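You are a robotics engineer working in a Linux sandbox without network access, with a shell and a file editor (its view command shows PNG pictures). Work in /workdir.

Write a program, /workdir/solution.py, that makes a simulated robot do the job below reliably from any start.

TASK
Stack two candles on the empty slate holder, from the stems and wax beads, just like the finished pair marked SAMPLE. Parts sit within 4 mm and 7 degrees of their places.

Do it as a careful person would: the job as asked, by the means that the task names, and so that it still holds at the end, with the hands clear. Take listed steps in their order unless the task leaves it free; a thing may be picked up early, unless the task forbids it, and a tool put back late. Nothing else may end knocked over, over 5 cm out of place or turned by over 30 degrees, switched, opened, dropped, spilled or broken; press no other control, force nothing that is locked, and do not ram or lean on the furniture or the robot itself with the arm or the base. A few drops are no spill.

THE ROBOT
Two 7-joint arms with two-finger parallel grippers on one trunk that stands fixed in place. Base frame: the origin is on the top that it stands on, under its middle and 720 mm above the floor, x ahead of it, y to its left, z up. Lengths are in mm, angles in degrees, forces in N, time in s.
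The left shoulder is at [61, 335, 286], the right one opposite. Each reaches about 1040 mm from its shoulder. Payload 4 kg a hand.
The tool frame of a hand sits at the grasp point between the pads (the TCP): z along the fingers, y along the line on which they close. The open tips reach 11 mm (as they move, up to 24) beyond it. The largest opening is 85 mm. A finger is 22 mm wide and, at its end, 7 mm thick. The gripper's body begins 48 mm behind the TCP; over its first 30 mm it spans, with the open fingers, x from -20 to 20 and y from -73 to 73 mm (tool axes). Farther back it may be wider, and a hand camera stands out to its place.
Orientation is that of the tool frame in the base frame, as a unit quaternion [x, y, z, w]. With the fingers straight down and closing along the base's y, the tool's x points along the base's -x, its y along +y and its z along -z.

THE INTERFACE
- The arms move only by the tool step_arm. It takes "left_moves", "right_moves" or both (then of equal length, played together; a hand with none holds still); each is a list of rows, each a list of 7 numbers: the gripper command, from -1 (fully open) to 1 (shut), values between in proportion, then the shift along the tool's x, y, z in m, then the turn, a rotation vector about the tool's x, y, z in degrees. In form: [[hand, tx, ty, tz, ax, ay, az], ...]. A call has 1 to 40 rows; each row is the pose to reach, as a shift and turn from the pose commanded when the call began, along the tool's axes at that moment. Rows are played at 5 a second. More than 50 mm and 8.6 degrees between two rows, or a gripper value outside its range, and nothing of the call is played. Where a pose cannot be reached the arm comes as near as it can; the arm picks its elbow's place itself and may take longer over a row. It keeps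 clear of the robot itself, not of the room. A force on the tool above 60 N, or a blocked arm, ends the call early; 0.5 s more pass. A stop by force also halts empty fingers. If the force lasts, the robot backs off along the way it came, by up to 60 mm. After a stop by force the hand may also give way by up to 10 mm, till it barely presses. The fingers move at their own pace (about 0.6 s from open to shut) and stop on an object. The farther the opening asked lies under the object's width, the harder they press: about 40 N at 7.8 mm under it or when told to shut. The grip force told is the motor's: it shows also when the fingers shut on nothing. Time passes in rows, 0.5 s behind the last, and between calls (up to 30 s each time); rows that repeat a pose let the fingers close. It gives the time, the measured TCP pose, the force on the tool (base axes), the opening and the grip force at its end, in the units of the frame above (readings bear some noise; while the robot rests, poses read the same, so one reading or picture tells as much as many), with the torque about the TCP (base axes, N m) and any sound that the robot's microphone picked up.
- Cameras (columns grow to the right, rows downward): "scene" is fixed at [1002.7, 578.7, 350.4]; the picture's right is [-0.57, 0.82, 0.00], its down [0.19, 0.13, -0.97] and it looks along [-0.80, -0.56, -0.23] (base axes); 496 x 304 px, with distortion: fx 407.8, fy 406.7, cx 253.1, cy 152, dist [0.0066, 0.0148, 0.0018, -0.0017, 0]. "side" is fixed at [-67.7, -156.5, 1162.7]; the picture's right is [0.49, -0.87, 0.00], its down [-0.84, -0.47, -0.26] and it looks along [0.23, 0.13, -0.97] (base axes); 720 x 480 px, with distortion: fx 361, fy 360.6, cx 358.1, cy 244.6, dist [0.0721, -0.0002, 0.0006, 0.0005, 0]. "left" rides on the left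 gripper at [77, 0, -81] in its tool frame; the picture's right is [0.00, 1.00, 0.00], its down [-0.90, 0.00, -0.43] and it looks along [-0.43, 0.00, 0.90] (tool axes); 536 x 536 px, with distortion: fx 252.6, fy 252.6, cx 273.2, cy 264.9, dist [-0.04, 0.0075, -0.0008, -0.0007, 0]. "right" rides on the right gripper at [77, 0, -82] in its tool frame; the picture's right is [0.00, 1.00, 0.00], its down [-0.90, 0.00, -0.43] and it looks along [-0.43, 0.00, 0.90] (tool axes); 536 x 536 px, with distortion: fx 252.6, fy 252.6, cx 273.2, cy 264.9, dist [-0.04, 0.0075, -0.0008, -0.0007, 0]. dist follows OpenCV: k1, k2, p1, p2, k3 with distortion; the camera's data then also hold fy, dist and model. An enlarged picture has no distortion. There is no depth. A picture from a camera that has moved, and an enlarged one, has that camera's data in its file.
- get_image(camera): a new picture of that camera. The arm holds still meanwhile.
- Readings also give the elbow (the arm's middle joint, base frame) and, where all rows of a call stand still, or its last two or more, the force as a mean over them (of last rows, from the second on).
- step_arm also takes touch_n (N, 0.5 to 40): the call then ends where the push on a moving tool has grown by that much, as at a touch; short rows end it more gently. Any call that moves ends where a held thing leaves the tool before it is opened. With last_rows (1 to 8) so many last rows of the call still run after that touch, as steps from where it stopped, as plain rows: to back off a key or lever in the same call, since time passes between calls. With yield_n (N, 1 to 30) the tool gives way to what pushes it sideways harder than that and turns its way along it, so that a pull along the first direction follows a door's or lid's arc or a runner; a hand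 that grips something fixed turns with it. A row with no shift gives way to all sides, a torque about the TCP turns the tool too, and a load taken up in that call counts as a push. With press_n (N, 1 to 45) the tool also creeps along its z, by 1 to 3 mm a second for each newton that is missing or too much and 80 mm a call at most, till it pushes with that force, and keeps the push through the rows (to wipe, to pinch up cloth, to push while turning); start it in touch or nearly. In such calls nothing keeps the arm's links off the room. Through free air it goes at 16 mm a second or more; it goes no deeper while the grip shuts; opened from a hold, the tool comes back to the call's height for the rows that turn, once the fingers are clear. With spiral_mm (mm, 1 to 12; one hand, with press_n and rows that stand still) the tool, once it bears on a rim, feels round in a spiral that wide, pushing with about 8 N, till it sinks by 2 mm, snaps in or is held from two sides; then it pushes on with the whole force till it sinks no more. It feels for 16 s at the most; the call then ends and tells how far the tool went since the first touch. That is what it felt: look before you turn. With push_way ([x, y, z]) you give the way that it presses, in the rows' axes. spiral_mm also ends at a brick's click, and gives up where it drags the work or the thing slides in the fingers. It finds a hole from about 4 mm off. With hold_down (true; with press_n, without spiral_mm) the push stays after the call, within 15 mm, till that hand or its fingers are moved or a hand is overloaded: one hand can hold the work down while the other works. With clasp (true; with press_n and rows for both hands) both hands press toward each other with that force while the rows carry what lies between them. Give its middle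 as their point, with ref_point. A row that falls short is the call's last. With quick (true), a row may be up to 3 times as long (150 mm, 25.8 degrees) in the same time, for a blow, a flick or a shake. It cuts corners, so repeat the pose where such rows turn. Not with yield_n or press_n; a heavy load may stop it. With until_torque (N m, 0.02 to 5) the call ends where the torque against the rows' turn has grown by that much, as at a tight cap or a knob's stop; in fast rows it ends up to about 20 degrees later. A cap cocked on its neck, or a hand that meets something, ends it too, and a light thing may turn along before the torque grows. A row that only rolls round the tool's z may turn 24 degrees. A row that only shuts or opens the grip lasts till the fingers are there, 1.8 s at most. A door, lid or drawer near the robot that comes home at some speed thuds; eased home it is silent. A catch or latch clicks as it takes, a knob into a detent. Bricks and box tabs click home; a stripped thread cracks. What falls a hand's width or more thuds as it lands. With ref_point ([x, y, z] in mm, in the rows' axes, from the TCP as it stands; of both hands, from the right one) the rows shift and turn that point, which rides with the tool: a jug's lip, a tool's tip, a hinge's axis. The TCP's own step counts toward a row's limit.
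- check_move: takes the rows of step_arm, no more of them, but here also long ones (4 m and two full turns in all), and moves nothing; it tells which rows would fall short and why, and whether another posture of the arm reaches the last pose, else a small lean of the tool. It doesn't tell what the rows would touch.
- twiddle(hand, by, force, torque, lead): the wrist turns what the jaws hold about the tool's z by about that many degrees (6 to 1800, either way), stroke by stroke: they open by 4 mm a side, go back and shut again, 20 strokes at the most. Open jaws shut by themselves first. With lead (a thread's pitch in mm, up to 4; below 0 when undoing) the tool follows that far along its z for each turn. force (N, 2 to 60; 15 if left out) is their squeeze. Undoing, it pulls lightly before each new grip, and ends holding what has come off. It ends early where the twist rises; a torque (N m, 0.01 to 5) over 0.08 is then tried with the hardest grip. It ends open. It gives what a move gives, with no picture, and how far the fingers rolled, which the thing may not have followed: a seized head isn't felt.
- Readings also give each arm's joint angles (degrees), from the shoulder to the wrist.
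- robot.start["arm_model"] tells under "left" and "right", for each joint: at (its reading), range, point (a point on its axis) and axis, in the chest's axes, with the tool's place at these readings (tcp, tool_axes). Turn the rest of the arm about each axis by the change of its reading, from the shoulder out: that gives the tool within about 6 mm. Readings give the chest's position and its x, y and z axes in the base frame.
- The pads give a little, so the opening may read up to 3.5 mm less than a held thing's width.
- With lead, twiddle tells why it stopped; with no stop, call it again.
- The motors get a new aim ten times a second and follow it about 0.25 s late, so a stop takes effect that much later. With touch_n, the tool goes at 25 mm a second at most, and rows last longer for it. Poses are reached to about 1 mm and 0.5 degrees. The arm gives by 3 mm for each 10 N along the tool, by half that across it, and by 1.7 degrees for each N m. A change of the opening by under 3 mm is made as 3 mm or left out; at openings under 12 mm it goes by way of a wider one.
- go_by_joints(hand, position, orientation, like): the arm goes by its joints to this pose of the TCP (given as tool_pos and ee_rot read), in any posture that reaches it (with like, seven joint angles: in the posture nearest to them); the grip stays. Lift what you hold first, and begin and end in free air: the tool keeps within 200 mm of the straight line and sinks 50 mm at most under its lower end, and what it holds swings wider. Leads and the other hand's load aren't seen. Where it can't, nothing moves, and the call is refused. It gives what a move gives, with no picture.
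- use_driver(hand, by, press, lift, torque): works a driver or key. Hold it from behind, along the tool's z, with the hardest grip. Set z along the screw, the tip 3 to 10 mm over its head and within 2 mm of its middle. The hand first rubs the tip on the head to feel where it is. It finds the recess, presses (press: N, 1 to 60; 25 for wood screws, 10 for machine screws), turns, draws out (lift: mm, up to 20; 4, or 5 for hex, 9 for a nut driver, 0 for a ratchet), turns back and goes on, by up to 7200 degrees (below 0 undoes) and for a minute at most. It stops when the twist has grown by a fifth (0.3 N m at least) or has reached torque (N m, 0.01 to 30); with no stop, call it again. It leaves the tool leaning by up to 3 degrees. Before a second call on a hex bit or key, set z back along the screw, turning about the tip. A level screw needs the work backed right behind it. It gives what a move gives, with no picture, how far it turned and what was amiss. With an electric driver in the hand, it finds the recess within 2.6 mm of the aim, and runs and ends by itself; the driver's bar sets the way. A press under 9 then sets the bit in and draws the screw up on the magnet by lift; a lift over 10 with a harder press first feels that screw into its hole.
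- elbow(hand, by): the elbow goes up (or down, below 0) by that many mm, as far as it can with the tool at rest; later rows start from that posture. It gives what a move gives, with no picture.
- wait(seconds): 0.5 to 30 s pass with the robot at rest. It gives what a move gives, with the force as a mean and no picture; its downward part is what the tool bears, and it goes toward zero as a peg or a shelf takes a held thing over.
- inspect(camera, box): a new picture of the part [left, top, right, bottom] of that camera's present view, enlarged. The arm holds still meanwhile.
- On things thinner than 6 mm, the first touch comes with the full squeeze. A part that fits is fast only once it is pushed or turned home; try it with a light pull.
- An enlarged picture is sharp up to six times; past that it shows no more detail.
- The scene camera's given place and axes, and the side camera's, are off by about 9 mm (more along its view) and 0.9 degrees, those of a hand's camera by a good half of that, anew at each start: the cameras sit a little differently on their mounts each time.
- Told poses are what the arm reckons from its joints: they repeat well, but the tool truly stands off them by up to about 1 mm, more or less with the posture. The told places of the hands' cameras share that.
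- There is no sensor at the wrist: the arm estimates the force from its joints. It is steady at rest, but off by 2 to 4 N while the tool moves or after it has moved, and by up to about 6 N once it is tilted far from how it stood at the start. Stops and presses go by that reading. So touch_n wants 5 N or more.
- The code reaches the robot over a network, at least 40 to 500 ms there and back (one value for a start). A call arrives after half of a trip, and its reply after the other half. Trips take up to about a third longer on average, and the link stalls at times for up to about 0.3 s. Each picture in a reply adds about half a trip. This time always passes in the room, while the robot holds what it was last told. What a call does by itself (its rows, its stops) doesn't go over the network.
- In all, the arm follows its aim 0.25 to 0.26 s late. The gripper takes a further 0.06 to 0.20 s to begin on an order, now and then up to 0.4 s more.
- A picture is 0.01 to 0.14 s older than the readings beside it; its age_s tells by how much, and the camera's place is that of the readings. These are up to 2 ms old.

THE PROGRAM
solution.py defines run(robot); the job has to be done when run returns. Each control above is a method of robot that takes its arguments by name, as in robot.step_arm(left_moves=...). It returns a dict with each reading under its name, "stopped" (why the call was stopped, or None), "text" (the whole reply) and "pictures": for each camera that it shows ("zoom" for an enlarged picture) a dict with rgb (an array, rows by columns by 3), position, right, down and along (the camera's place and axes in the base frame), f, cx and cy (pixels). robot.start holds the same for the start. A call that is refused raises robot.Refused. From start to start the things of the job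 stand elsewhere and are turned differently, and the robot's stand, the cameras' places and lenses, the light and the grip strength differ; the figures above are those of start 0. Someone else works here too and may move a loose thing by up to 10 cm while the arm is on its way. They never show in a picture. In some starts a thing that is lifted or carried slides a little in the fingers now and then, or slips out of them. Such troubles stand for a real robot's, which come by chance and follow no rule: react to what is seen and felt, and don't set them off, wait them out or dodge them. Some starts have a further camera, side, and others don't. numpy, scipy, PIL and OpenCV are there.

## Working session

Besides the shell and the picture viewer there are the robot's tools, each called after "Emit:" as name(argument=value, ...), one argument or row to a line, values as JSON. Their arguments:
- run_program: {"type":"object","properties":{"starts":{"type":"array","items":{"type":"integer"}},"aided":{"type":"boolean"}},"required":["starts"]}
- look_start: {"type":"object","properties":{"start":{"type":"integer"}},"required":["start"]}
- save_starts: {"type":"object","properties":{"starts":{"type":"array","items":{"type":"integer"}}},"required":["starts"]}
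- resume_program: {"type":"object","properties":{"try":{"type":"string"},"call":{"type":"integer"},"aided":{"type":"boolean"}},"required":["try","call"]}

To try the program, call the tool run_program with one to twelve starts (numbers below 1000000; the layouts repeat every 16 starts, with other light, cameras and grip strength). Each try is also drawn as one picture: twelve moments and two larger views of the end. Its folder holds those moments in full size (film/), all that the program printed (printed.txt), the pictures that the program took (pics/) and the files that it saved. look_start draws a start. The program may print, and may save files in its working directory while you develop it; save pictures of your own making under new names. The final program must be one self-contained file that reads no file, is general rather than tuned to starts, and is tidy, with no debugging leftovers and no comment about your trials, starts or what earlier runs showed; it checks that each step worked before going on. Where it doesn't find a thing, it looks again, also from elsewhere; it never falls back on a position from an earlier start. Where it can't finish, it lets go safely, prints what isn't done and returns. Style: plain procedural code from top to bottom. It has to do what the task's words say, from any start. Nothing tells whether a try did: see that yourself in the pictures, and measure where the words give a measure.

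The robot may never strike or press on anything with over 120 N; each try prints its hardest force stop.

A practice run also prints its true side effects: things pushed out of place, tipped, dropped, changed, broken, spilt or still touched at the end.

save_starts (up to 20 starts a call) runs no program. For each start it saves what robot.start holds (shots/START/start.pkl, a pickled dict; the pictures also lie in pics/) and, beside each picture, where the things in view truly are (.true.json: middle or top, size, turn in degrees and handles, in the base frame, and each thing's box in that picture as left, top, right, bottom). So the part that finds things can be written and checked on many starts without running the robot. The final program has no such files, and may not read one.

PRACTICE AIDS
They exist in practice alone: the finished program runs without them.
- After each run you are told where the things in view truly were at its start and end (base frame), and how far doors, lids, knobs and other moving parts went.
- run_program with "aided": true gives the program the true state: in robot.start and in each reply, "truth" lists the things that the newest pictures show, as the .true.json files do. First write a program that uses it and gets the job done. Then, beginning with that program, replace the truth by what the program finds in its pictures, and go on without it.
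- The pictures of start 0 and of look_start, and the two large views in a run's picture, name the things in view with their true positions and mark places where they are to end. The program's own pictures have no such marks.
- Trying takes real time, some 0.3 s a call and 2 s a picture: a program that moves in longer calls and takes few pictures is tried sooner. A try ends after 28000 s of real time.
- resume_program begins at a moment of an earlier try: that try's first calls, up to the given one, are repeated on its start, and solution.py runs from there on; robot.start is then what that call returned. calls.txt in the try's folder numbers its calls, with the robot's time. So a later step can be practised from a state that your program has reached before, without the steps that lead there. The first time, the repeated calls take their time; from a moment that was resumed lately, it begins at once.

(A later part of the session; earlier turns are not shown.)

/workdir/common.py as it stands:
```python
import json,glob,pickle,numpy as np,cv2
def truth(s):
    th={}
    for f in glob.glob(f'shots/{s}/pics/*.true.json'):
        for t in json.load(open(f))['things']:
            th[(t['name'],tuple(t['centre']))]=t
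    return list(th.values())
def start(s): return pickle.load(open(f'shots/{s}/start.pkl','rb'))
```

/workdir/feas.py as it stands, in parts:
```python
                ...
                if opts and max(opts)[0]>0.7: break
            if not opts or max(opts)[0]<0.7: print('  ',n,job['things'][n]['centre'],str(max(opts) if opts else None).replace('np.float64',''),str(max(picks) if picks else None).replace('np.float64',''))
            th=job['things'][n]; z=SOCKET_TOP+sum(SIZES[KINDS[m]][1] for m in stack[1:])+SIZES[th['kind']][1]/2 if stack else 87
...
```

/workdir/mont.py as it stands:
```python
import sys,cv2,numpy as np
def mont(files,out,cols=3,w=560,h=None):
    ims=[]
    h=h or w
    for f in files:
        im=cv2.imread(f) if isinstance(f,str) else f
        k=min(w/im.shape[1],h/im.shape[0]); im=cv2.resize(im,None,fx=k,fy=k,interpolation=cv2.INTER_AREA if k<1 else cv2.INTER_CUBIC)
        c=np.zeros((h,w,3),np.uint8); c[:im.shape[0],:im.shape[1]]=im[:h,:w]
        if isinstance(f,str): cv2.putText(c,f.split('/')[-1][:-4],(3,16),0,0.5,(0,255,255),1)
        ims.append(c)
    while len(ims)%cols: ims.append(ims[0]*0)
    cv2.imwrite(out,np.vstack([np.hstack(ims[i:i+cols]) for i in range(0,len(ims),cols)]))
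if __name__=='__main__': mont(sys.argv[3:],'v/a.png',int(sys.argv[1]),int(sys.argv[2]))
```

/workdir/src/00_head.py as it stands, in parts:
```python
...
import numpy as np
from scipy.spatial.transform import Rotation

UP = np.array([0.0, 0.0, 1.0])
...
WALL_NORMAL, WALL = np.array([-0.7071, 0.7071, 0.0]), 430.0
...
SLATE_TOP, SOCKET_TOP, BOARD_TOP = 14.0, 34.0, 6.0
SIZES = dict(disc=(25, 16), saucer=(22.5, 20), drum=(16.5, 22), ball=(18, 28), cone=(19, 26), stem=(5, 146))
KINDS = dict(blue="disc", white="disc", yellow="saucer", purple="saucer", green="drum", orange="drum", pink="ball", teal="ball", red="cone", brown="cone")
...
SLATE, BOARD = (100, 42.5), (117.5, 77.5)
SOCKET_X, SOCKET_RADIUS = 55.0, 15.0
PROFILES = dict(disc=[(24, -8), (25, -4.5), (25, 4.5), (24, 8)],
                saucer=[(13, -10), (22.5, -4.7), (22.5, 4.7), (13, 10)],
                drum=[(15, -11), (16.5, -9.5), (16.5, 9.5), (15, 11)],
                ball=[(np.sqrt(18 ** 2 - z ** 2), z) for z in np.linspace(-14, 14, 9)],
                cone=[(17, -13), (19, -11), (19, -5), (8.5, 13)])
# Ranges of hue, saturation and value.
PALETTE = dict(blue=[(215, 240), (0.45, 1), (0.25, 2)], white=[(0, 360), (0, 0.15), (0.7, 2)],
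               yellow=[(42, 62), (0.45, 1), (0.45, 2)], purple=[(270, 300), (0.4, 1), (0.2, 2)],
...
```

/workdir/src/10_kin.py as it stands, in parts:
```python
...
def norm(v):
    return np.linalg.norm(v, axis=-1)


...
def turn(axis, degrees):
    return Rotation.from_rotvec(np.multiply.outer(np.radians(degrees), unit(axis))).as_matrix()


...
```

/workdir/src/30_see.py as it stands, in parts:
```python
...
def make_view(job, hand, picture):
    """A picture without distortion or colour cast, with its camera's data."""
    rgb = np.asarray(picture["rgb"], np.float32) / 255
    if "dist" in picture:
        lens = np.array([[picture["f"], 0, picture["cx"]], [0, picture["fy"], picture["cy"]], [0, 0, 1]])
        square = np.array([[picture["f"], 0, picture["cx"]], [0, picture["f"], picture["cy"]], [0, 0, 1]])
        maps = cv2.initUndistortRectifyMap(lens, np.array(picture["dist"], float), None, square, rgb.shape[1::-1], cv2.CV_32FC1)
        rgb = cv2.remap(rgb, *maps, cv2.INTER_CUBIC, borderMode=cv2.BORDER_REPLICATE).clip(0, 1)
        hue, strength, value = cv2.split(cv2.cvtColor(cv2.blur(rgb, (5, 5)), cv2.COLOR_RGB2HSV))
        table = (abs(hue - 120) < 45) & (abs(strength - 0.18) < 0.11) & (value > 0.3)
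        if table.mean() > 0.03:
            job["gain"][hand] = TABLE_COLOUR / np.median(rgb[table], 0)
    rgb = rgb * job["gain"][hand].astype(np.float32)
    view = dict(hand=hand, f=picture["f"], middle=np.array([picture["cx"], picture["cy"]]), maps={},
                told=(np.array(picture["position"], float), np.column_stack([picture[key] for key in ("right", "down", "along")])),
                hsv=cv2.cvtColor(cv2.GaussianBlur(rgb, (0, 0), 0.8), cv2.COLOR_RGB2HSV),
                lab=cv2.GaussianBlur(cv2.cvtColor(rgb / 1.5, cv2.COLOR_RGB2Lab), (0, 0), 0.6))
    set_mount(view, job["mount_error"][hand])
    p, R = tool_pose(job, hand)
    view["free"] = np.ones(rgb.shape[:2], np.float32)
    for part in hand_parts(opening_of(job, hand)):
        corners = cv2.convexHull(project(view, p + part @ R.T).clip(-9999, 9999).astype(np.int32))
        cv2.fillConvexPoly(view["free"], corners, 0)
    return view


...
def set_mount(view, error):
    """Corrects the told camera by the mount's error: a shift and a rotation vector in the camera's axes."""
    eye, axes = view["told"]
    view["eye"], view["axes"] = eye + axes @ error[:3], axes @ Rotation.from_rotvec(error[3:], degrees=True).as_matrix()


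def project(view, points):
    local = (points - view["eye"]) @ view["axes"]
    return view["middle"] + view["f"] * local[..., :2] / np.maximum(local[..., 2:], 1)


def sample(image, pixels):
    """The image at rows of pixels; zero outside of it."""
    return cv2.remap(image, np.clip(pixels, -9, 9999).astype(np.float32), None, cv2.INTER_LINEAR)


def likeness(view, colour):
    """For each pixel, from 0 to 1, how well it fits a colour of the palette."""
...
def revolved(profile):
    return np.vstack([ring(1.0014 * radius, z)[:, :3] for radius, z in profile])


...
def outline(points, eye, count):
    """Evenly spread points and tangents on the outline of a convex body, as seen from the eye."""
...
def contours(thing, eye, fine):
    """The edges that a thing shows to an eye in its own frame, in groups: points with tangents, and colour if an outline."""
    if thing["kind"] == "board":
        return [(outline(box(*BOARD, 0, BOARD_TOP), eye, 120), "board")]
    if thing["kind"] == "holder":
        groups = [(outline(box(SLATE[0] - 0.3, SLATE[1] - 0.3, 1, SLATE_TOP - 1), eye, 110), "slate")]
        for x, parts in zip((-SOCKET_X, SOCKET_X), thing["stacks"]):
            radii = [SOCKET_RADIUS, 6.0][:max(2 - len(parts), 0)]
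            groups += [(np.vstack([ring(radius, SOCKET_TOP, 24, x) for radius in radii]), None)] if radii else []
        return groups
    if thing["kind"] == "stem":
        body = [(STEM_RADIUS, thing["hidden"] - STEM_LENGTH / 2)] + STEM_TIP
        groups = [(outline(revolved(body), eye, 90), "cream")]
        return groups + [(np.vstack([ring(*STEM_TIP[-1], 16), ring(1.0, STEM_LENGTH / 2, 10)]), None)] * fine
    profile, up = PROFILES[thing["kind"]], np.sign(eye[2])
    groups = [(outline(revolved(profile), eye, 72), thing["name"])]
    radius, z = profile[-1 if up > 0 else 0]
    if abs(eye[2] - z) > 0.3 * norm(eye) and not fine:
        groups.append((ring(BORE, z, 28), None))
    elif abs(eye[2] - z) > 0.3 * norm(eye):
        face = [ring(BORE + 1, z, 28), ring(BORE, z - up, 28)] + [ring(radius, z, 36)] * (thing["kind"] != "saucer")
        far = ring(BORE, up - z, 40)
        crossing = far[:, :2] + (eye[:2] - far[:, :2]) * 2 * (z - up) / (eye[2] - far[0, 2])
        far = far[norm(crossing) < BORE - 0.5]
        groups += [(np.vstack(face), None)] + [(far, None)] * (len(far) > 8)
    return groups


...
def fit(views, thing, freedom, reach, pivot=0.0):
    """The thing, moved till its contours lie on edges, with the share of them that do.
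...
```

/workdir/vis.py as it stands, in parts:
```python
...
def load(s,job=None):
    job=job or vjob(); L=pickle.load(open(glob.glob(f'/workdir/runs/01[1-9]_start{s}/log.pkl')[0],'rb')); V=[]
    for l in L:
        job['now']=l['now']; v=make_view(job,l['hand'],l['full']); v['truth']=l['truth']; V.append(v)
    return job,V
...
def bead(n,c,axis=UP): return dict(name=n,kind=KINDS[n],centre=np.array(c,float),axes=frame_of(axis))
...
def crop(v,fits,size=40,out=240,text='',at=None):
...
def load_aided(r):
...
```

```bash
cd /workdir; sed -i 's/None)\] \* fine/None)] * int(fine)/' src/30_see.py; python t6.py
```

```text
cream   23 H [39. 43. 46. 50. 53.] S [0.28 0.31 0.35 0.43 0.47] V [0.46 0.52 0.66 0.79 0.94] | med range [[42.75, 49.63], [0.32, 0.45], [0.48, 0.9]]
blue    22 H [222. 225. 226. 227. 228.] S [0.48 0.54 0.6  0.66 0.68] V [0.35 0.59 0.73 0.79 0.83] | med range [[224.53, 226.9], [0.55, 0.66], [0.64, 0.8]]
green   49 H [ 98. 106. 107. 109. 111.] S [0.42 0.46 0.52 0.58 0.62] V [0.27 0.37 0.68 0.77 0.8 ] | med range [[105.95, 108.47], [0.42, 0.57], [0.4, 0.79]]
orange  46 H [24. 25. 27. 30. 32.] S [0.51 0.62 0.73 0.82 0.86] V [0.45 0.57 0.89 0.99 1.05] | med range [[23.95, 31.49], [0.52, 0.79], [0.64, 1.03]]
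white   27 H [ 28.  41.  49. 112. 194.] S [0.01 0.02 0.05 0.11 0.17] V [0.67 0.9  0.97 1.04 1.07] | med range [[27.03, 186.97], [0.01, 0.13], [0.89, 1.07]]
brown   23 H [23. 24. 25. 26. 30.] S [0.46 0.54 0.62 0.65 0.69] V [0.23 0.3  0.38 0.44 0.48] | med range [[23.46, 25.27], [0.57, 0.65], [0.29, 0.43]]
board   41 H [24. 25. 26. 28. 85.] S [0.35 0.44 0.46 0.5  0.59] V [0.39 0.5  0.54 0.59 0.87] | med range [[25.24, 27.24], [0.44, 0.5], [0.5, 0.58]]
red     34 H [3. 4. 4. 6. 9.] S [0.58 0.68 0.75 0.77 0.79] V [0.39 0.48 0.58 0.67 0.74] | med range [[3.65, 5.04], [0.71, 0.77], [0.48, 0.66]]
slate   31 H [ 53.  92. 152. 193. 209.] S [0.01 0.01 0.02 0.03 0.04] V [0.31 0.34 0.39 0.4  0.41] | med range [[82.53, 196.25], [0.01, 0.03], [0.32, 0.41]]
pink    30 H [-14. -12.  -8.  -4.   1.] S [0.21 0.27 0.33 0.38 0.4 ] V [0.5  0.67 0.83 0.92 0.98] | med range [[-10.78, -5.84], [0.28, 0.37], [0.73, 0.92]]
yellow  20 H [46. 48. 52. 60. 64.] S [0.45 0.53 0.66 0.75 0.79] V [0.49 0.82 0.91 0.96 1.  ] | med range [[47.55, 63.51], [0.49, 0.74], [0.83, 0.99]]
purple  28 H [287. 289. 291. 294. 307.] S [0.38 0.42 0.48 0.53 0.55] V [0.3  0.48 0.59 0.66 0.72] | med range [[288.51, 291.7], [0.46, 0.5], [0.49, 0.69]]
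teal    44 H [161. 169. 173. 175. 176.] S [0.49 0.58 0.67 0.71 0.73] V [0.24 0.38 0.56 0.68 0.75] | med range [[170.75, 174.75], [0.63, 0.69], [0.45, 0.66]]
```

```bash
cd /workdir; python - <<'E'
s=open('src/00_head.py').read()
a=s.index('PALETTE =')
s=s[:a]+'''PALETTE = dict(blue=[(217, 234), (0.42, 1), (0.15, 2)], white=[(0, 360), (0, 0.14), (0.58, 2)],
               yellow=[(44, 65), (0.52, 1), (0.4, 2)], purple=[(280, 300), (0.36, 1), (0.15, 2)],
               green=[(98, 118), (0.41, 1), (0.15, 2)], orange=[(21, 32), (0.58, 1), (0.55, 2)],
               pink=[(342, 360), (0.22, 0.5), (0.4, 2)], teal=[(165, 182), (0.45, 1), (0.12, 2)],
               red=[(-3, 10), (0.6, 1), (0.22, 2)], brown=[(19, 30), (0.55, 0.75), (0.12, 0.47)],
               board=[(21, 31), (0.4, 0.55), (0.33, 0.68)], slate=[(0, 360), (0, 0.06), (0.24, 0.46)],
               cream=[(40, 55), (0.24, 0.46), (0.44, 2)])
CELL = 2.5
GRID = np.stack(np.meshgrid(np.arange(-520, 760, CELL), np.arange(-720, 560, CELL)), -1)
'''
s=s.replace("from scipy.spatial","from scipy.optimize import least_squares\nfrom scipy.spatial")
open('src/00_head.py','w').write(s)
E
cat > src/35_find.py <<'E'


# ---------------------------------------------------------------- finding things

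def from_above(view, image, z):
    """The image laid onto the level grid at a height."""
    lens = np.array([[view["f"], 0, view["middle"][0]], [0, view["f"], view["middle"][1]], [0, 0, 1]])
    plane = view["axes"].T @ np.column_stack([[CELL, 0, 0], [0, CELL, 0], np.append(GRID[0, 0], z) - view["eye"]])
    laid = cv2.warpPerspective(image * view["free"], lens @ plane, GRID.shape[1::-1], flags=cv2.INTER_LINEAR | cv2.WARP_INVERSE_MAP)
    cells = np.arange(len(GRID), dtype=np.float32)
    return laid * (plane[2, 0] * cells + plane[2, 1] * cells[:, None] + plane[2, 2] > 20)


def match_footprint(image, long, wide, rounding, heading=0.0, border=12.0):
    """How well a footprint is filled and its border is empty, at each place of the grid."""
    steps = np.arange(-(size := int((np.hypot(long, wide) + rounding + border) / CELL)), size + 1) * CELL
    x, y = np.moveaxis(np.stack(np.meshgrid(steps, steps), -1) @ turn(UP, heading)[:2, :2], 2, 0)
    out = np.hypot(np.maximum(abs(x) - long, 0), np.maximum(abs(y) - wide, 0)) - rounding
    inside, around = out <= 0, (out > 3) & (out < border)
    return cv2.filter2D(image, -1, (inside / inside.sum() - around / around.sum()).astype(np.float32))


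def peaks(score, count, least, spacing):
    """The best places of the grid on the table, with their cells."""
    score, found = score * (GRID @ WALL_NORMAL[:2] > TABLE_FRONT) * (GRID @ WALL_NORMAL[:2] < WALL), []
    while len(found) < count and score.max() > least:
        cell = np.unravel_index(score.argmax(), score.shape)
        found.append((GRID[cell], cell))
        score = score * (norm(GRID - GRID[cell]) > spacing)
    return found


def new_thing(name, kind, place, z, axes=np.eye(3), **more):
    return dict(name=name, kind=kind, centre=np.append(place[:2], z), axes=axes, **more)


def colour_share(view, bead):
    """How much of a bead's visible outline has its colour inside."""
    points = outline(revolved(PROFILES[bead["kind"]]), (view["eye"] - bead["centre"]) @ bead["axes"], 24)[:, :3]
    pixels = project(view, bead["centre"] + np.array([0.55 * points, 0.8 * points]) @ bead["axes"].T)
    free = sample(view["free"], pixels)
    return (sample(likeness(view, bead["name"]), pixels) * free).sum() / max(free.sum(), 1)


def bead_merit(view, bead):
    """Above 0 for a fit that can be trusted."""
    return min(bead["seen"] - 0.55, bead["outer"] - 0.62, bead["inner"] - 0.45, colour_share(view, bead) - 0.25)


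def spot_bead(job, view, name):
    """The bead of this colour, standing about upright anywhere in the view, or None."""
    radius, height = SIZES[KINDS[name]]
    score = match_footprint(from_above(view, likeness(view, name), 0.7 * height + 3), 0, 0, radius, border=14)
    for block in job["sample"]:
        score[norm(GRID - block[:2]) < 70] = 0
    fits = [fit([view], new_thing(name, KINDS[name], place, height / 2 + 3), [20, 20, 3, 10, 10, 0], 8)
            for place, _ in peaks(score, 3, 0.2, 25)]
    fits = [bead for bead in fits if bead_merit(view, bead) > 0]
    return max(fits, key=lambda bead: bead["outer"] + bead["inner"] + colour_share(view, bead), default=None)


def spot_slabs(views, colour, half, z, count):
    """Places and axes of the best rectangles of a colour in the views together."""
    laid = sum(from_above(view, likeness(view, colour), z) for view in views)
    seen = sum(from_above(view, 1.0, z) for view in views)
    headings = np.arange(0, 180, 6)
    scores = np.array([match_footprint(laid / np.maximum(seen, 1), *half, 0, heading) for heading in headings])
    return [(place, turn(UP, headings[scores[:, row, column].argmax()]))
            for place, (row, column) in peaks(scores.max(0), count, 0.3, 2 * half[1])]


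def spot_holder(job, views, stacks):
    fits = [fit(views, new_thing("holder", "holder", place, 0, axes, stacks=stacks), [20, 20, 3, 0, 0, 8], 10)
            for place, axes in spot_slabs(views, "slate", SLATE, SLATE_TOP, 3)
            if all(norm(place - block[:2]) > 80 for block in job["sample"])]
    return max(fits, key=lambda holder: holder["outer"] + holder["inner"], default=None)


def sockets_of(holder):
    return holder["centre"] + np.array([[-SOCKET_X, 0, SOCKET_TOP], [SOCKET_X, 0, SOCKET_TOP]]) @ holder["axes"].T


def calibrate(job, sightings):
    """Finds how the hand cameras sit on their mounts, from sightings (view, mark, place, height, its tolerance)."""
    marks = sorted({sighting[1] for sighting in sightings})
    pixels = [project(view, place) for view, _, place, _, _ in sightings]
    guesses = [np.median([place for _, name, place, _, _ in sightings if name == mark], 0) for mark in marks]
    views = {id(view): view for view, *_ in sightings}.values()

    def misses(x):
        for view in views:
            set_mount(view, x[:6] if view["hand"] == "left" else x[6:12])
        places = dict(zip(marks, x[12:].reshape(-1, 3)))
        rows = [[*(project(view, places[mark]) - pixel) / 0.7, (places[mark][2] - z) / tolerance]
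                for (view, mark, _, z, tolerance), pixel in zip(sightings, pixels)]
        return np.append(rows, x[:12] / np.tile([6, 6, 6, 0.6, 0.6, 0.6], 2))

    x = np.concatenate([job["mount_error"]["left"], job["mount_error"]["right"], *guesses])
    for loss in ("soft_l1", "cauchy"):
        x = least_squares(misses, x, loss=loss, f_scale=1.5, xtol=1e-4).x
    job["mount_error"] = dict(left=x[:6], right=x[6:12])
    return x, misses(x)
E
echo 'TABLE_FRONT = -365.0' >> src/00_head.py
cat > t7.py <<'E'
exec(open('vis.py').read())
def truths(V):
    T={}
    for v in V:
        for t in v['truth']: T[t['name'].split()[0] if 'stem' not in t['name'] else 'stem%d'%(t['centre'][0]>0)]=t
    return T
for s in map(int,sys.argv[1:]):
    job,V=load(s); job['sample']=[]; T=truths(V); S=[]; t0=time.time(); line={n:'' for n in KINDS}; hl=''
    for v in V:
        for n in KINDS:
            b=spot_bead(job,v,n)
            line[n]+='.' if b is None else 'o' if norm(b['centre']-T[n]['centre'])<16 else 'X'
            if b: S.append((v,n,b['centre'],SIZES[b['kind']][1]/2+3,6))
        h=spot_holder(job,[v],[[],[]]); good=h and h['outer']>0.6 and h['inner']>0.6
        hl+='.' if not good else 'o' if norm(h['centre'][:2]-T['slate']['centre'][:2])<16 else 'X'
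        if good:
            for k,p in enumerate(sorted(sockets_of(h),key=lambda p:p@turn(UP,T['slate']['yaw'])[:,0])): S.append((v,'s%d'%k,p,34,0.7))
    t1=time.time(); x,m=calibrate(job,S); marks=sorted({a[1] for a in S})
    print(s,line,hl,round(t1-t0,1),round(time.time()-t1,1)); print('  ',x[:6],x[6:12],'rms',np.median(abs(m)).round(2))
    print('  ',[(k,(p-T[k]['centre']).round(1).tolist()) for k,p in zip(marks,x[12:].reshape(-1,3)) if k in T], norm(x[12:].reshape(-1,3)[marks.index('s0')]-x[12:].reshape(-1,3)[marks.index('s1')]).round(1))
E
python t7.py 16 17 18 19 20 21 22 23
```

```text
16 {'blue': 'oooX.o...X.', 'white': 'ooo..oo....', 'yellow': '..ooooo.ooo', 'purple': '..oo..o.ooo', 'green': 'oooooooo...', 'orange': 'oooo.oo....', 'pink': '...oX.XXooo', 'teal': '....o.o.ooo', 'red': '..o..X..ooo', 'brown': 'ooooXo...X.'} ..oo.oo..o. 10.5 0.9
   [ 0.97  3.36 -6.71 -0.12  0.18 -0.15] [ 5.12 -0.18  2.52  0.41  0.25 -0.14] rms 0.34
   [('blue', [-0.3, -0.3, 2.1]), ('brown', [0.5, -0.4, -0.5]), ('green', [-0.0, 0.2, 0.7]), ('orange', [0.4, -0.8, 1.1]), ('pink', [0.4, 0.3, 0.6]), ('purple', [-0.4, -0.5, -0.1]), ('red', [-0.7, -0.1, 0.7]), ('teal', [0.0, 0.4, 0.5]), ('white', [0.4, -0.2, 0.3]), ('yellow', [-0.0, 0.4, 0.2])] 113.8
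17 {'blue': 'oooX.o.X...', 'white': '....Xo.....', 'yellow': '..ooooo.ooo', 'purple': '..ooXooXooo', 'green': 'oooo.ooo..o', 'orange': 'oooo.oo....', 'pink': '...XX..Xooo', 'teal': '..ooo.o.ooo', 'red': '...o..oXooo', 'brown': 'oooo.oo....'} .....oo.... 10.7 2.2
   [ 2.13 -0.61 -0.39 -0.08  0.19 -0.24] [ 2.78  1.9  -0.13 -0.2  -0.15  0.16] rms 0.34
   [('blue', [-0.7, -0.7, -0.4]), ('brown', [0.2, 0.1, -2.1]), ('green', [-0.7, -0.2, 0.2]), ('orange', [-0.3, -0.1, -0.3]), ('pink', [0.2, 0.6, 1.2]), ('purple', [-0.2, -0.4, -0.3]), ('red', [0.3, -0.2, -0.7]), ('teal', [-0.3, -0.7, 0.2]), ('white', [-62.9, 170.6, -2.0]), ('yellow', [-0.6, -0.6, -0.1])] 113.0
18 {'blue': 'ooo..XoX...', 'white': 'oooo.oo....', 'yellow': '..oooo..ooo', 'purple': '..ooXooXooo', 'green': 'oooo.oo...o', 'orange': 'oooo.Xo...X', 'pink': '...XX.XXooo', 'teal': '..XXo.XX.oo', 'red': '.Xoo..X.ooo', 'brown': 'oooo.oX..X.'} .ooo.oo...X 10.2 0.9
   [ -0.52   7.44 -11.58   0.67   0.14   0.12] [  1.94  -0.24 -12.43   0.36  -0.54   0.04] rms 0.37
   [('blue', [-0.5, 0.9, -0.2]), ('brown', [-0.4, 1.5, -1.1]), ('green', [-0.2, 1.1, 0.1]), ('orange', [-0.3, 0.8, 0.8]), ('pink', [-0.4, 1.1, 0.9]), ('purple', [-0.1, 0.7, -0.9]), ('red', [0.4, 0.7, -0.9]), ('teal', [0.4, 0.4, 0.9]), ('white', [0.2, 0.8, -1.3]), ('yellow', [0.0, 1.6, -0.7])] 115.2
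19 {'blue': 'ooo..o.....', 'white': '.X.o.oo....', 'yellow': '..ooooo.ooo', 'purple': '..ooXooXooo', 'green': 'oo.oooo...o', 'orange': 'oooo.oo...o', 'pink': '..ooX...ooo', 'teal': '..ooo.ooooo', 'red': '...o....ooo', 'brown': 'oooX.oo..X.'} ..oo.o..... 10.2 0.6
   [-1.16  3.05 -2.8   0.05 -0.06  0.26] [-4.14  3.98 -4.72 -0.37  0.3   0.25] rms 0.33
   [('blue', [-0.5, -1.1, 0.1]), ('brown', [-0.2, -0.7, -1.1]), ('green', [-0.5, -0.8, 0.1]), ('orange', [-1.1, -0.8, 0.0]), ('pink', [-0.2, -1.2, 0.5]), ('purple', [-0.2, -0.9, -0.1]), ('red', [0.2, -1.1, 1.3]), ('teal', [-0.3, -1.2, 0.9]), ('white', [0.1, 0.1, -0.4]), ('yellow', [-0.4, -1.3, 0.3])] 113.7
20 {'blue': 'oo..X..X...', 'white': 'o.oo.oXX...', 'yellow': '.oo.Xoo..oo', 'purple': '..ooXooX..o', 'green': 'ooo..o.o...', 'orange': 'oooo.oo...o', 'pink': '..ooXoo.ooo', 'teal': '..Xoo.ooooo', 'red': '..ooX.o.ooo', 'brown': 'Xo.....XXX.'} ..o..o..... 10.4 1.5
   [ 1.07  3.86 -8.82 -0.25  0.46  0.15] [-0.44 -2.35  2.9  -0.04  0.24  0.04] rms 0.3
   [('blue', [-321.0, -121.3, 2.9]), ('brown', [-117.5, -353.7, -323.6]), ('green', [-1.3, -0.8, -1.3]), ('orange', [-0.7, -0.9, -1.3]), ('pink', [0.2, -0.6, 0.1]), ('purple', [-0.0, -0.4, -1.0]), ('red', [0.2, -0.4, -0.6]), ('teal', [0.3, -0.8, 0.4]), ('white', [0.4, -0.0, -2.1]), ('yellow', [-0.0, -0.6, -0.6])] 112.9
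21 {'blue': 'ooo..oo....', 'white': '..oo.oo....', 'yellow': '...ooo..o.o', 'purple': '..oooooX.oo', 'green': 'oooooooo...', 'orange': 'oo.o.oo...o', 'pink': '..o.....ooo', 'teal': '..ooo.oo.oo', 'red': '...o..o.ooo', 'brown': 'oooo.o.....'} ..o........ 9.7 0.4
   [ 4.98 -0.53  0.36 -0.25  0.08 -0.17] [-0.31 -4.72  0.52 -0.1  -0.06  0.14] rms 0.29
   [('blue', [-0.3, -0.2, 0.4]), ('brown', [-0.5, 0.2, -0.5]), ('green', [-0.5, 0.1, 0.6]), ('orange', [0.2, 0.2, 1.5]), ('pink', [-0.3, 0.8, 0.6]), ('purple', [-0.9, -0.3, -1.1]), ('red', [0.3, 0.6, -0.7]), ('teal', [0.4, 0.5, 0.3]), ('white', [0.6, 0.8, -1.1]), ('yellow', [-0.1, 0.8, 0.2])] 112.5
22 {'blue': 'oo...o.X...', 'white': '..oo.oo....', 'yellow': '..oooo..ooo', 'purple': '..ooXooXooo', 'green': 'oooooooo..o', 'orange': 'oooo.oo...X', 'pink': '...o..XXooo', 'teal': '....o.X.ooo', 'red': 'X..o...Xooo', 'brown': 'ooo..oo....'} ...o.oo...X 10.3 1.2
   [-4.88 -1.03 16.59  0.43  0.23  0.08] [ 3.99  3.07 -6.11  0.8  -0.16 -0.3 ] rms 0.32
   [('blue', [-0.3, 0.8, 2.6]), ('brown', [0.2, 1.2, -0.2]), ('green', [1.1, 0.8, 0.1]), ('orange', [0.4, 1.2, 1.3]), ('pink', [-0.6, 0.5, -0.5]), ('purple', [0.1, 0.2, -1.3]), ('red', [-0.1, -0.1, -1.7]), ('teal', [-0.1, 0.8, -0.2]), ('white', [1.3, 1.8, -0.9]), ('yellow', [0.0, 1.2, -1.1])] 114.1
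23 {'blue': 'ooo..o.X...', 'white': '..oo.oo...o', 'yellow': '..o.ooo..oo', 'purple': '..ooXoo.ooo', 'green': 'oooooooo..o', 'orange': 'oooo.oo...o', 'pink': '..oo..o.ooo', 'teal': '..ooo.oo.oo', 'red': '...o....ooo', 'brown': 'oooo.o.....'} ..oo......o 10.1 0.6
   [-4.52 -2.65 -0.08  0.27  0.04  0.11] [-1.21  3.19 -0.07  0.23  0.5   0.14] rms 0.27
   [('blue', [-0.1, -0.5, 0.1]), ('brown', [0.4, 0.2, -0.7]), ('green', [0.2, 0.1, 0.2]), ('orange', [0.2, -0.4, 0.4]), ('pink', [-0.8, 0.1, 0.3]), ('purple', [-0.4, -0.5, -0.0]), ('red', [-0.5, -0.2, 0.3]), ('teal', [0.5, 0.4, 0.4]), ('white', [0.7, 0.3, -1.4]), ('yellow', [-0.3, 0.1, 0.0])] 113.2
```

```bash
cd /workdir; cat >> vis.py <<'E'
def truths(V):
    T={}
    for v in V:
        for t in v['truth']: T[t['name'].split()[0] if 'stem' not in t['name'] else 'stem%d'%(t['centre'][0]>0)]=t
    return T
E
cat > t8.py <<'E'
exec(open('vis.py').read())
ims=[]
for s,i in ((17,2),(17,3),(21,3),(21,6),(22,2),(23,6)):
    job,V=load(s); job['sample']=[]; v=V[i]; h=spot_holder(job,[v],[[],[]])
    ims.append(crop(v,h,125,480,'o%.2f i%.2f z%.1f'%(h['outer'],h['inner'],h['centre'][2])+str(h['bleed'])))
for s,i,n in ((17,0,'white'),(17,2,'white'),(21,0,'white'),(19,0,'white'),(20,1,'brown'),(20,2,'brown'),(20,0,'brown'),(20,3,'yellow')):
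    job,V=load(s); job['sample']=[]; v=V[i]; T=truths(V); b=fit([v],bead(n,T[n]['centre']),[20,20,3,10,10,0],8)
    ims.append(crop(v,b,50,240,'s%.2f o%.2f i%.2f c%.2f'%(b['seen'],b['outer'],b['inner'],colour_share(v,b))))
ims=ims[:6]+[np.vstack([np.hstack(ims[k:k+2]),np.hstack(ims[k+2:k+4])]) for k in (6,10)]
mont(ims,'v/a.png',4,480)
E
python t8.py
```

```text
(no output)
```

View /workdir/v/a.png

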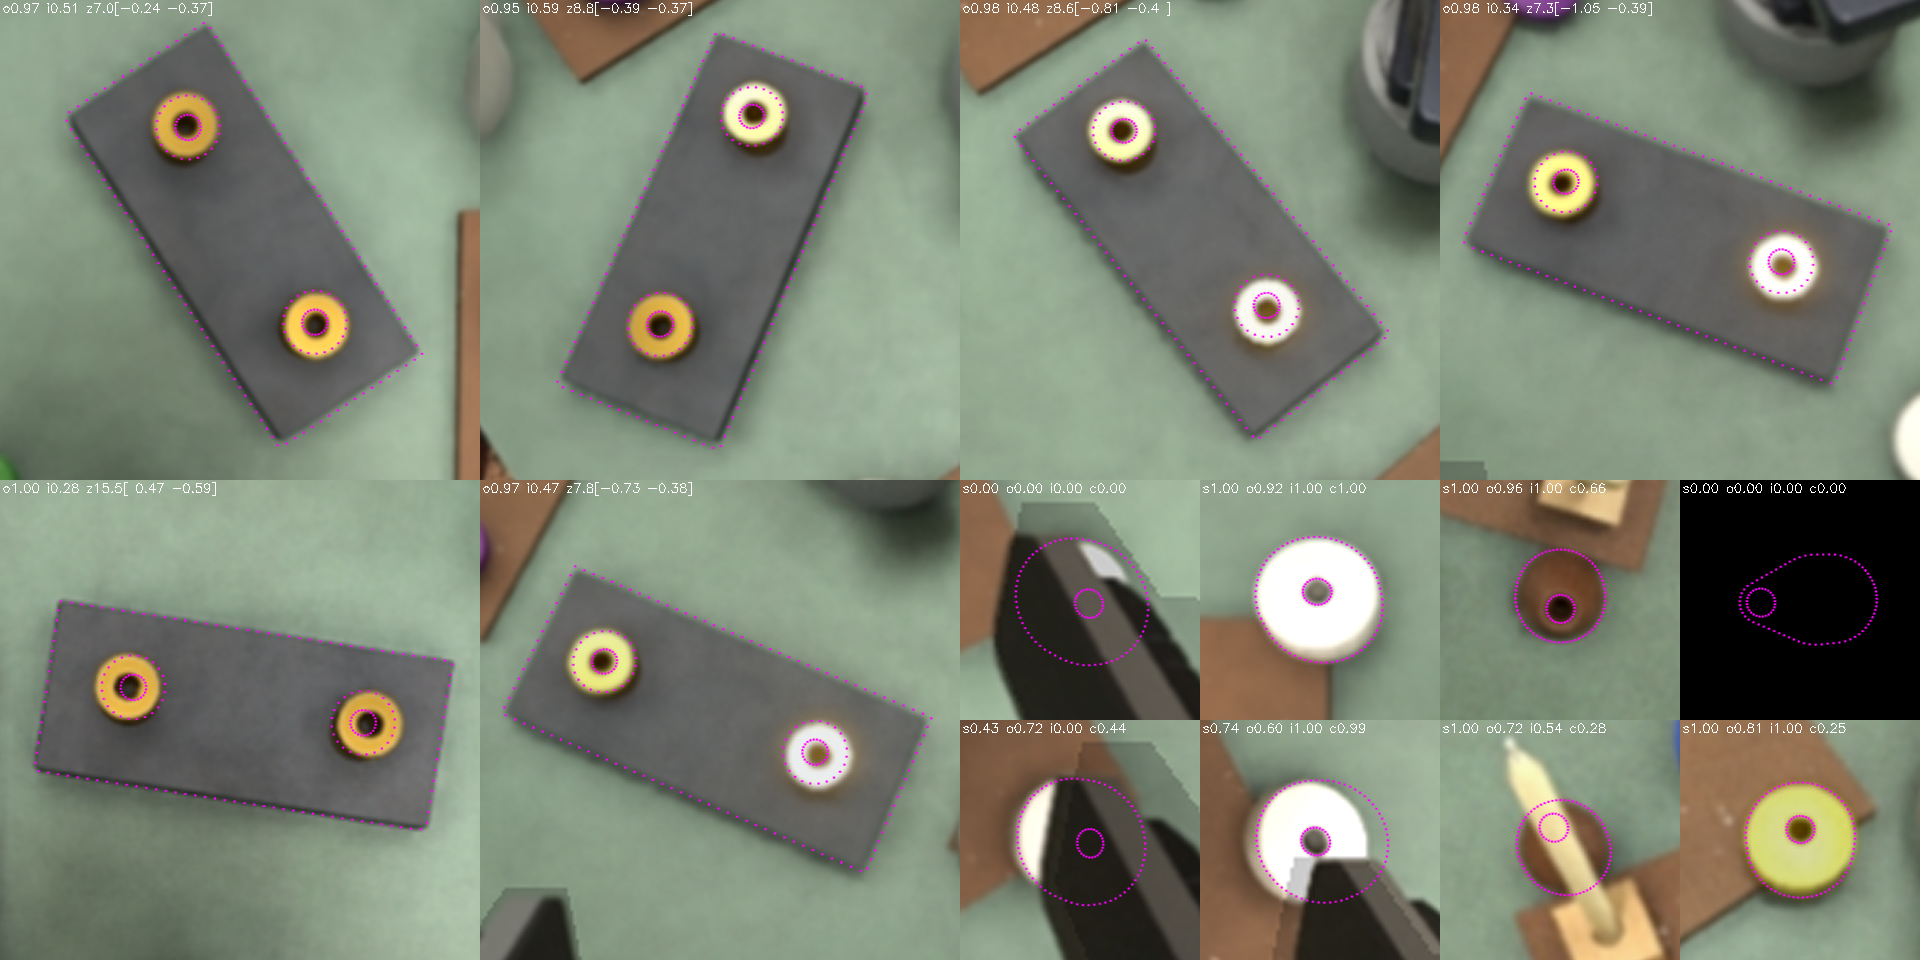

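```bash
cd /workdir; python - <<'E'
s=open('src/30_see.py').read()
s=s.replace('rgb = rgb * job["gain"][hand].astype(np.float32)','rgb = np.minimum(rgb * job["gain"][hand], job["gain"][hand].min()).astype(np.float32)')
open('src/30_see.py','w').write(s)
s=open('src/00_head.py').read().replace('yellow=[(44, 65), (0.52, 1), (0.4, 2)]','yellow=[(45, 64), (0.47, 1), (0.4, 2)]'); open('src/00_head.py','w').write(s)
E
cat > t9.py <<'E'
exec(open('vis.py').read())
L=load_aided('010_start4')+load_aided('009_start0')
def circle(v,c,r,z):
    # free circle fit on the plane z
    for it in range(5):
        a=np.arange(60)*np.pi/30; d=np.c_[np.cos(a),np.sin(a),0*a]; rs=r+np.linspace(-1,1,61)*(4 if it<2 else 1.0)
        lab=sample(v['lab'],project(v,c+d[:,None]*rs[:,None])); g=norm(lab[:,4:]-lab[:,:-4]); e=rs[2:-2][g.argmax(1)]
        x=least_squares(lambda x:d[:,:2]@x[:2]+x[2]-e,[0,0,r],loss='cauchy',f_scale=0.2).x; c=c+[x[0],x[1],0]; r=x[2]
    return c,r
for l in L:
    if l['name']=='stem0' and l['tag'] in('above','held') or (l['name'],l['tag']) in(('blue','after'),('yellow','hover')):
      for key in 'vz':
        t=[t for t in l['truth'] if 'slate' in t['name']]
        if not t: continue
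        t=t[0]; v=l[key]
        h=fit([v],new_thing('h','holder',np.array(t['centre']),0,turn(UP,t['yaw']),stacks=[[1,2],[1,2]]),[20,20,20,0,0,5],10)
        if h['seen']<0.6: continue
        out=[]
        for sx in(-1,1):
            c,r=circle(v,h['centre']+h['axes']@[sx*57,0,34],16,34); out+=[((c-h['centre'])@h['axes'])[:2].round(1),round(r,1),round(circle(v,c,6.3,34)[1],1)]
        print(l['name'],l['tag'],key,h['seen'].round(2),h['outer'].round(2),(h['centre']-t['centre']).round(1),out)
E
python t9.py | sed 's/np.float64//g; s/array//g'
```

```text
stem0 above v 0.6 0.98 [ -1.6  -5.9 -14.6] [([-56.9,   0.1]), (15.2), (5.1), ([56.6, -0.2]), (14.9), (6.1)]
stem0 above z 0.6 0.97 [ -1.1  -5.8 -15. ] [([-57.4,  -0.3]), (15.3), (6.1), ([56.7, -0.2]), (15.0), (6.4)]
blue after v 0.79 0.97 [  0.3  -5.8 -14.9] [([-59.2,   2.9]), (13.2), (5.8), ([57.1,  0.2]), (14.7), (5.7)]
blue after v 0.65 0.97 [ 0.2 -4.6 -8.3] [([-56.1,  -0.1]), (15.0), (5.5), ([58.6,  0.1]), (14.8), (5.8)]
```

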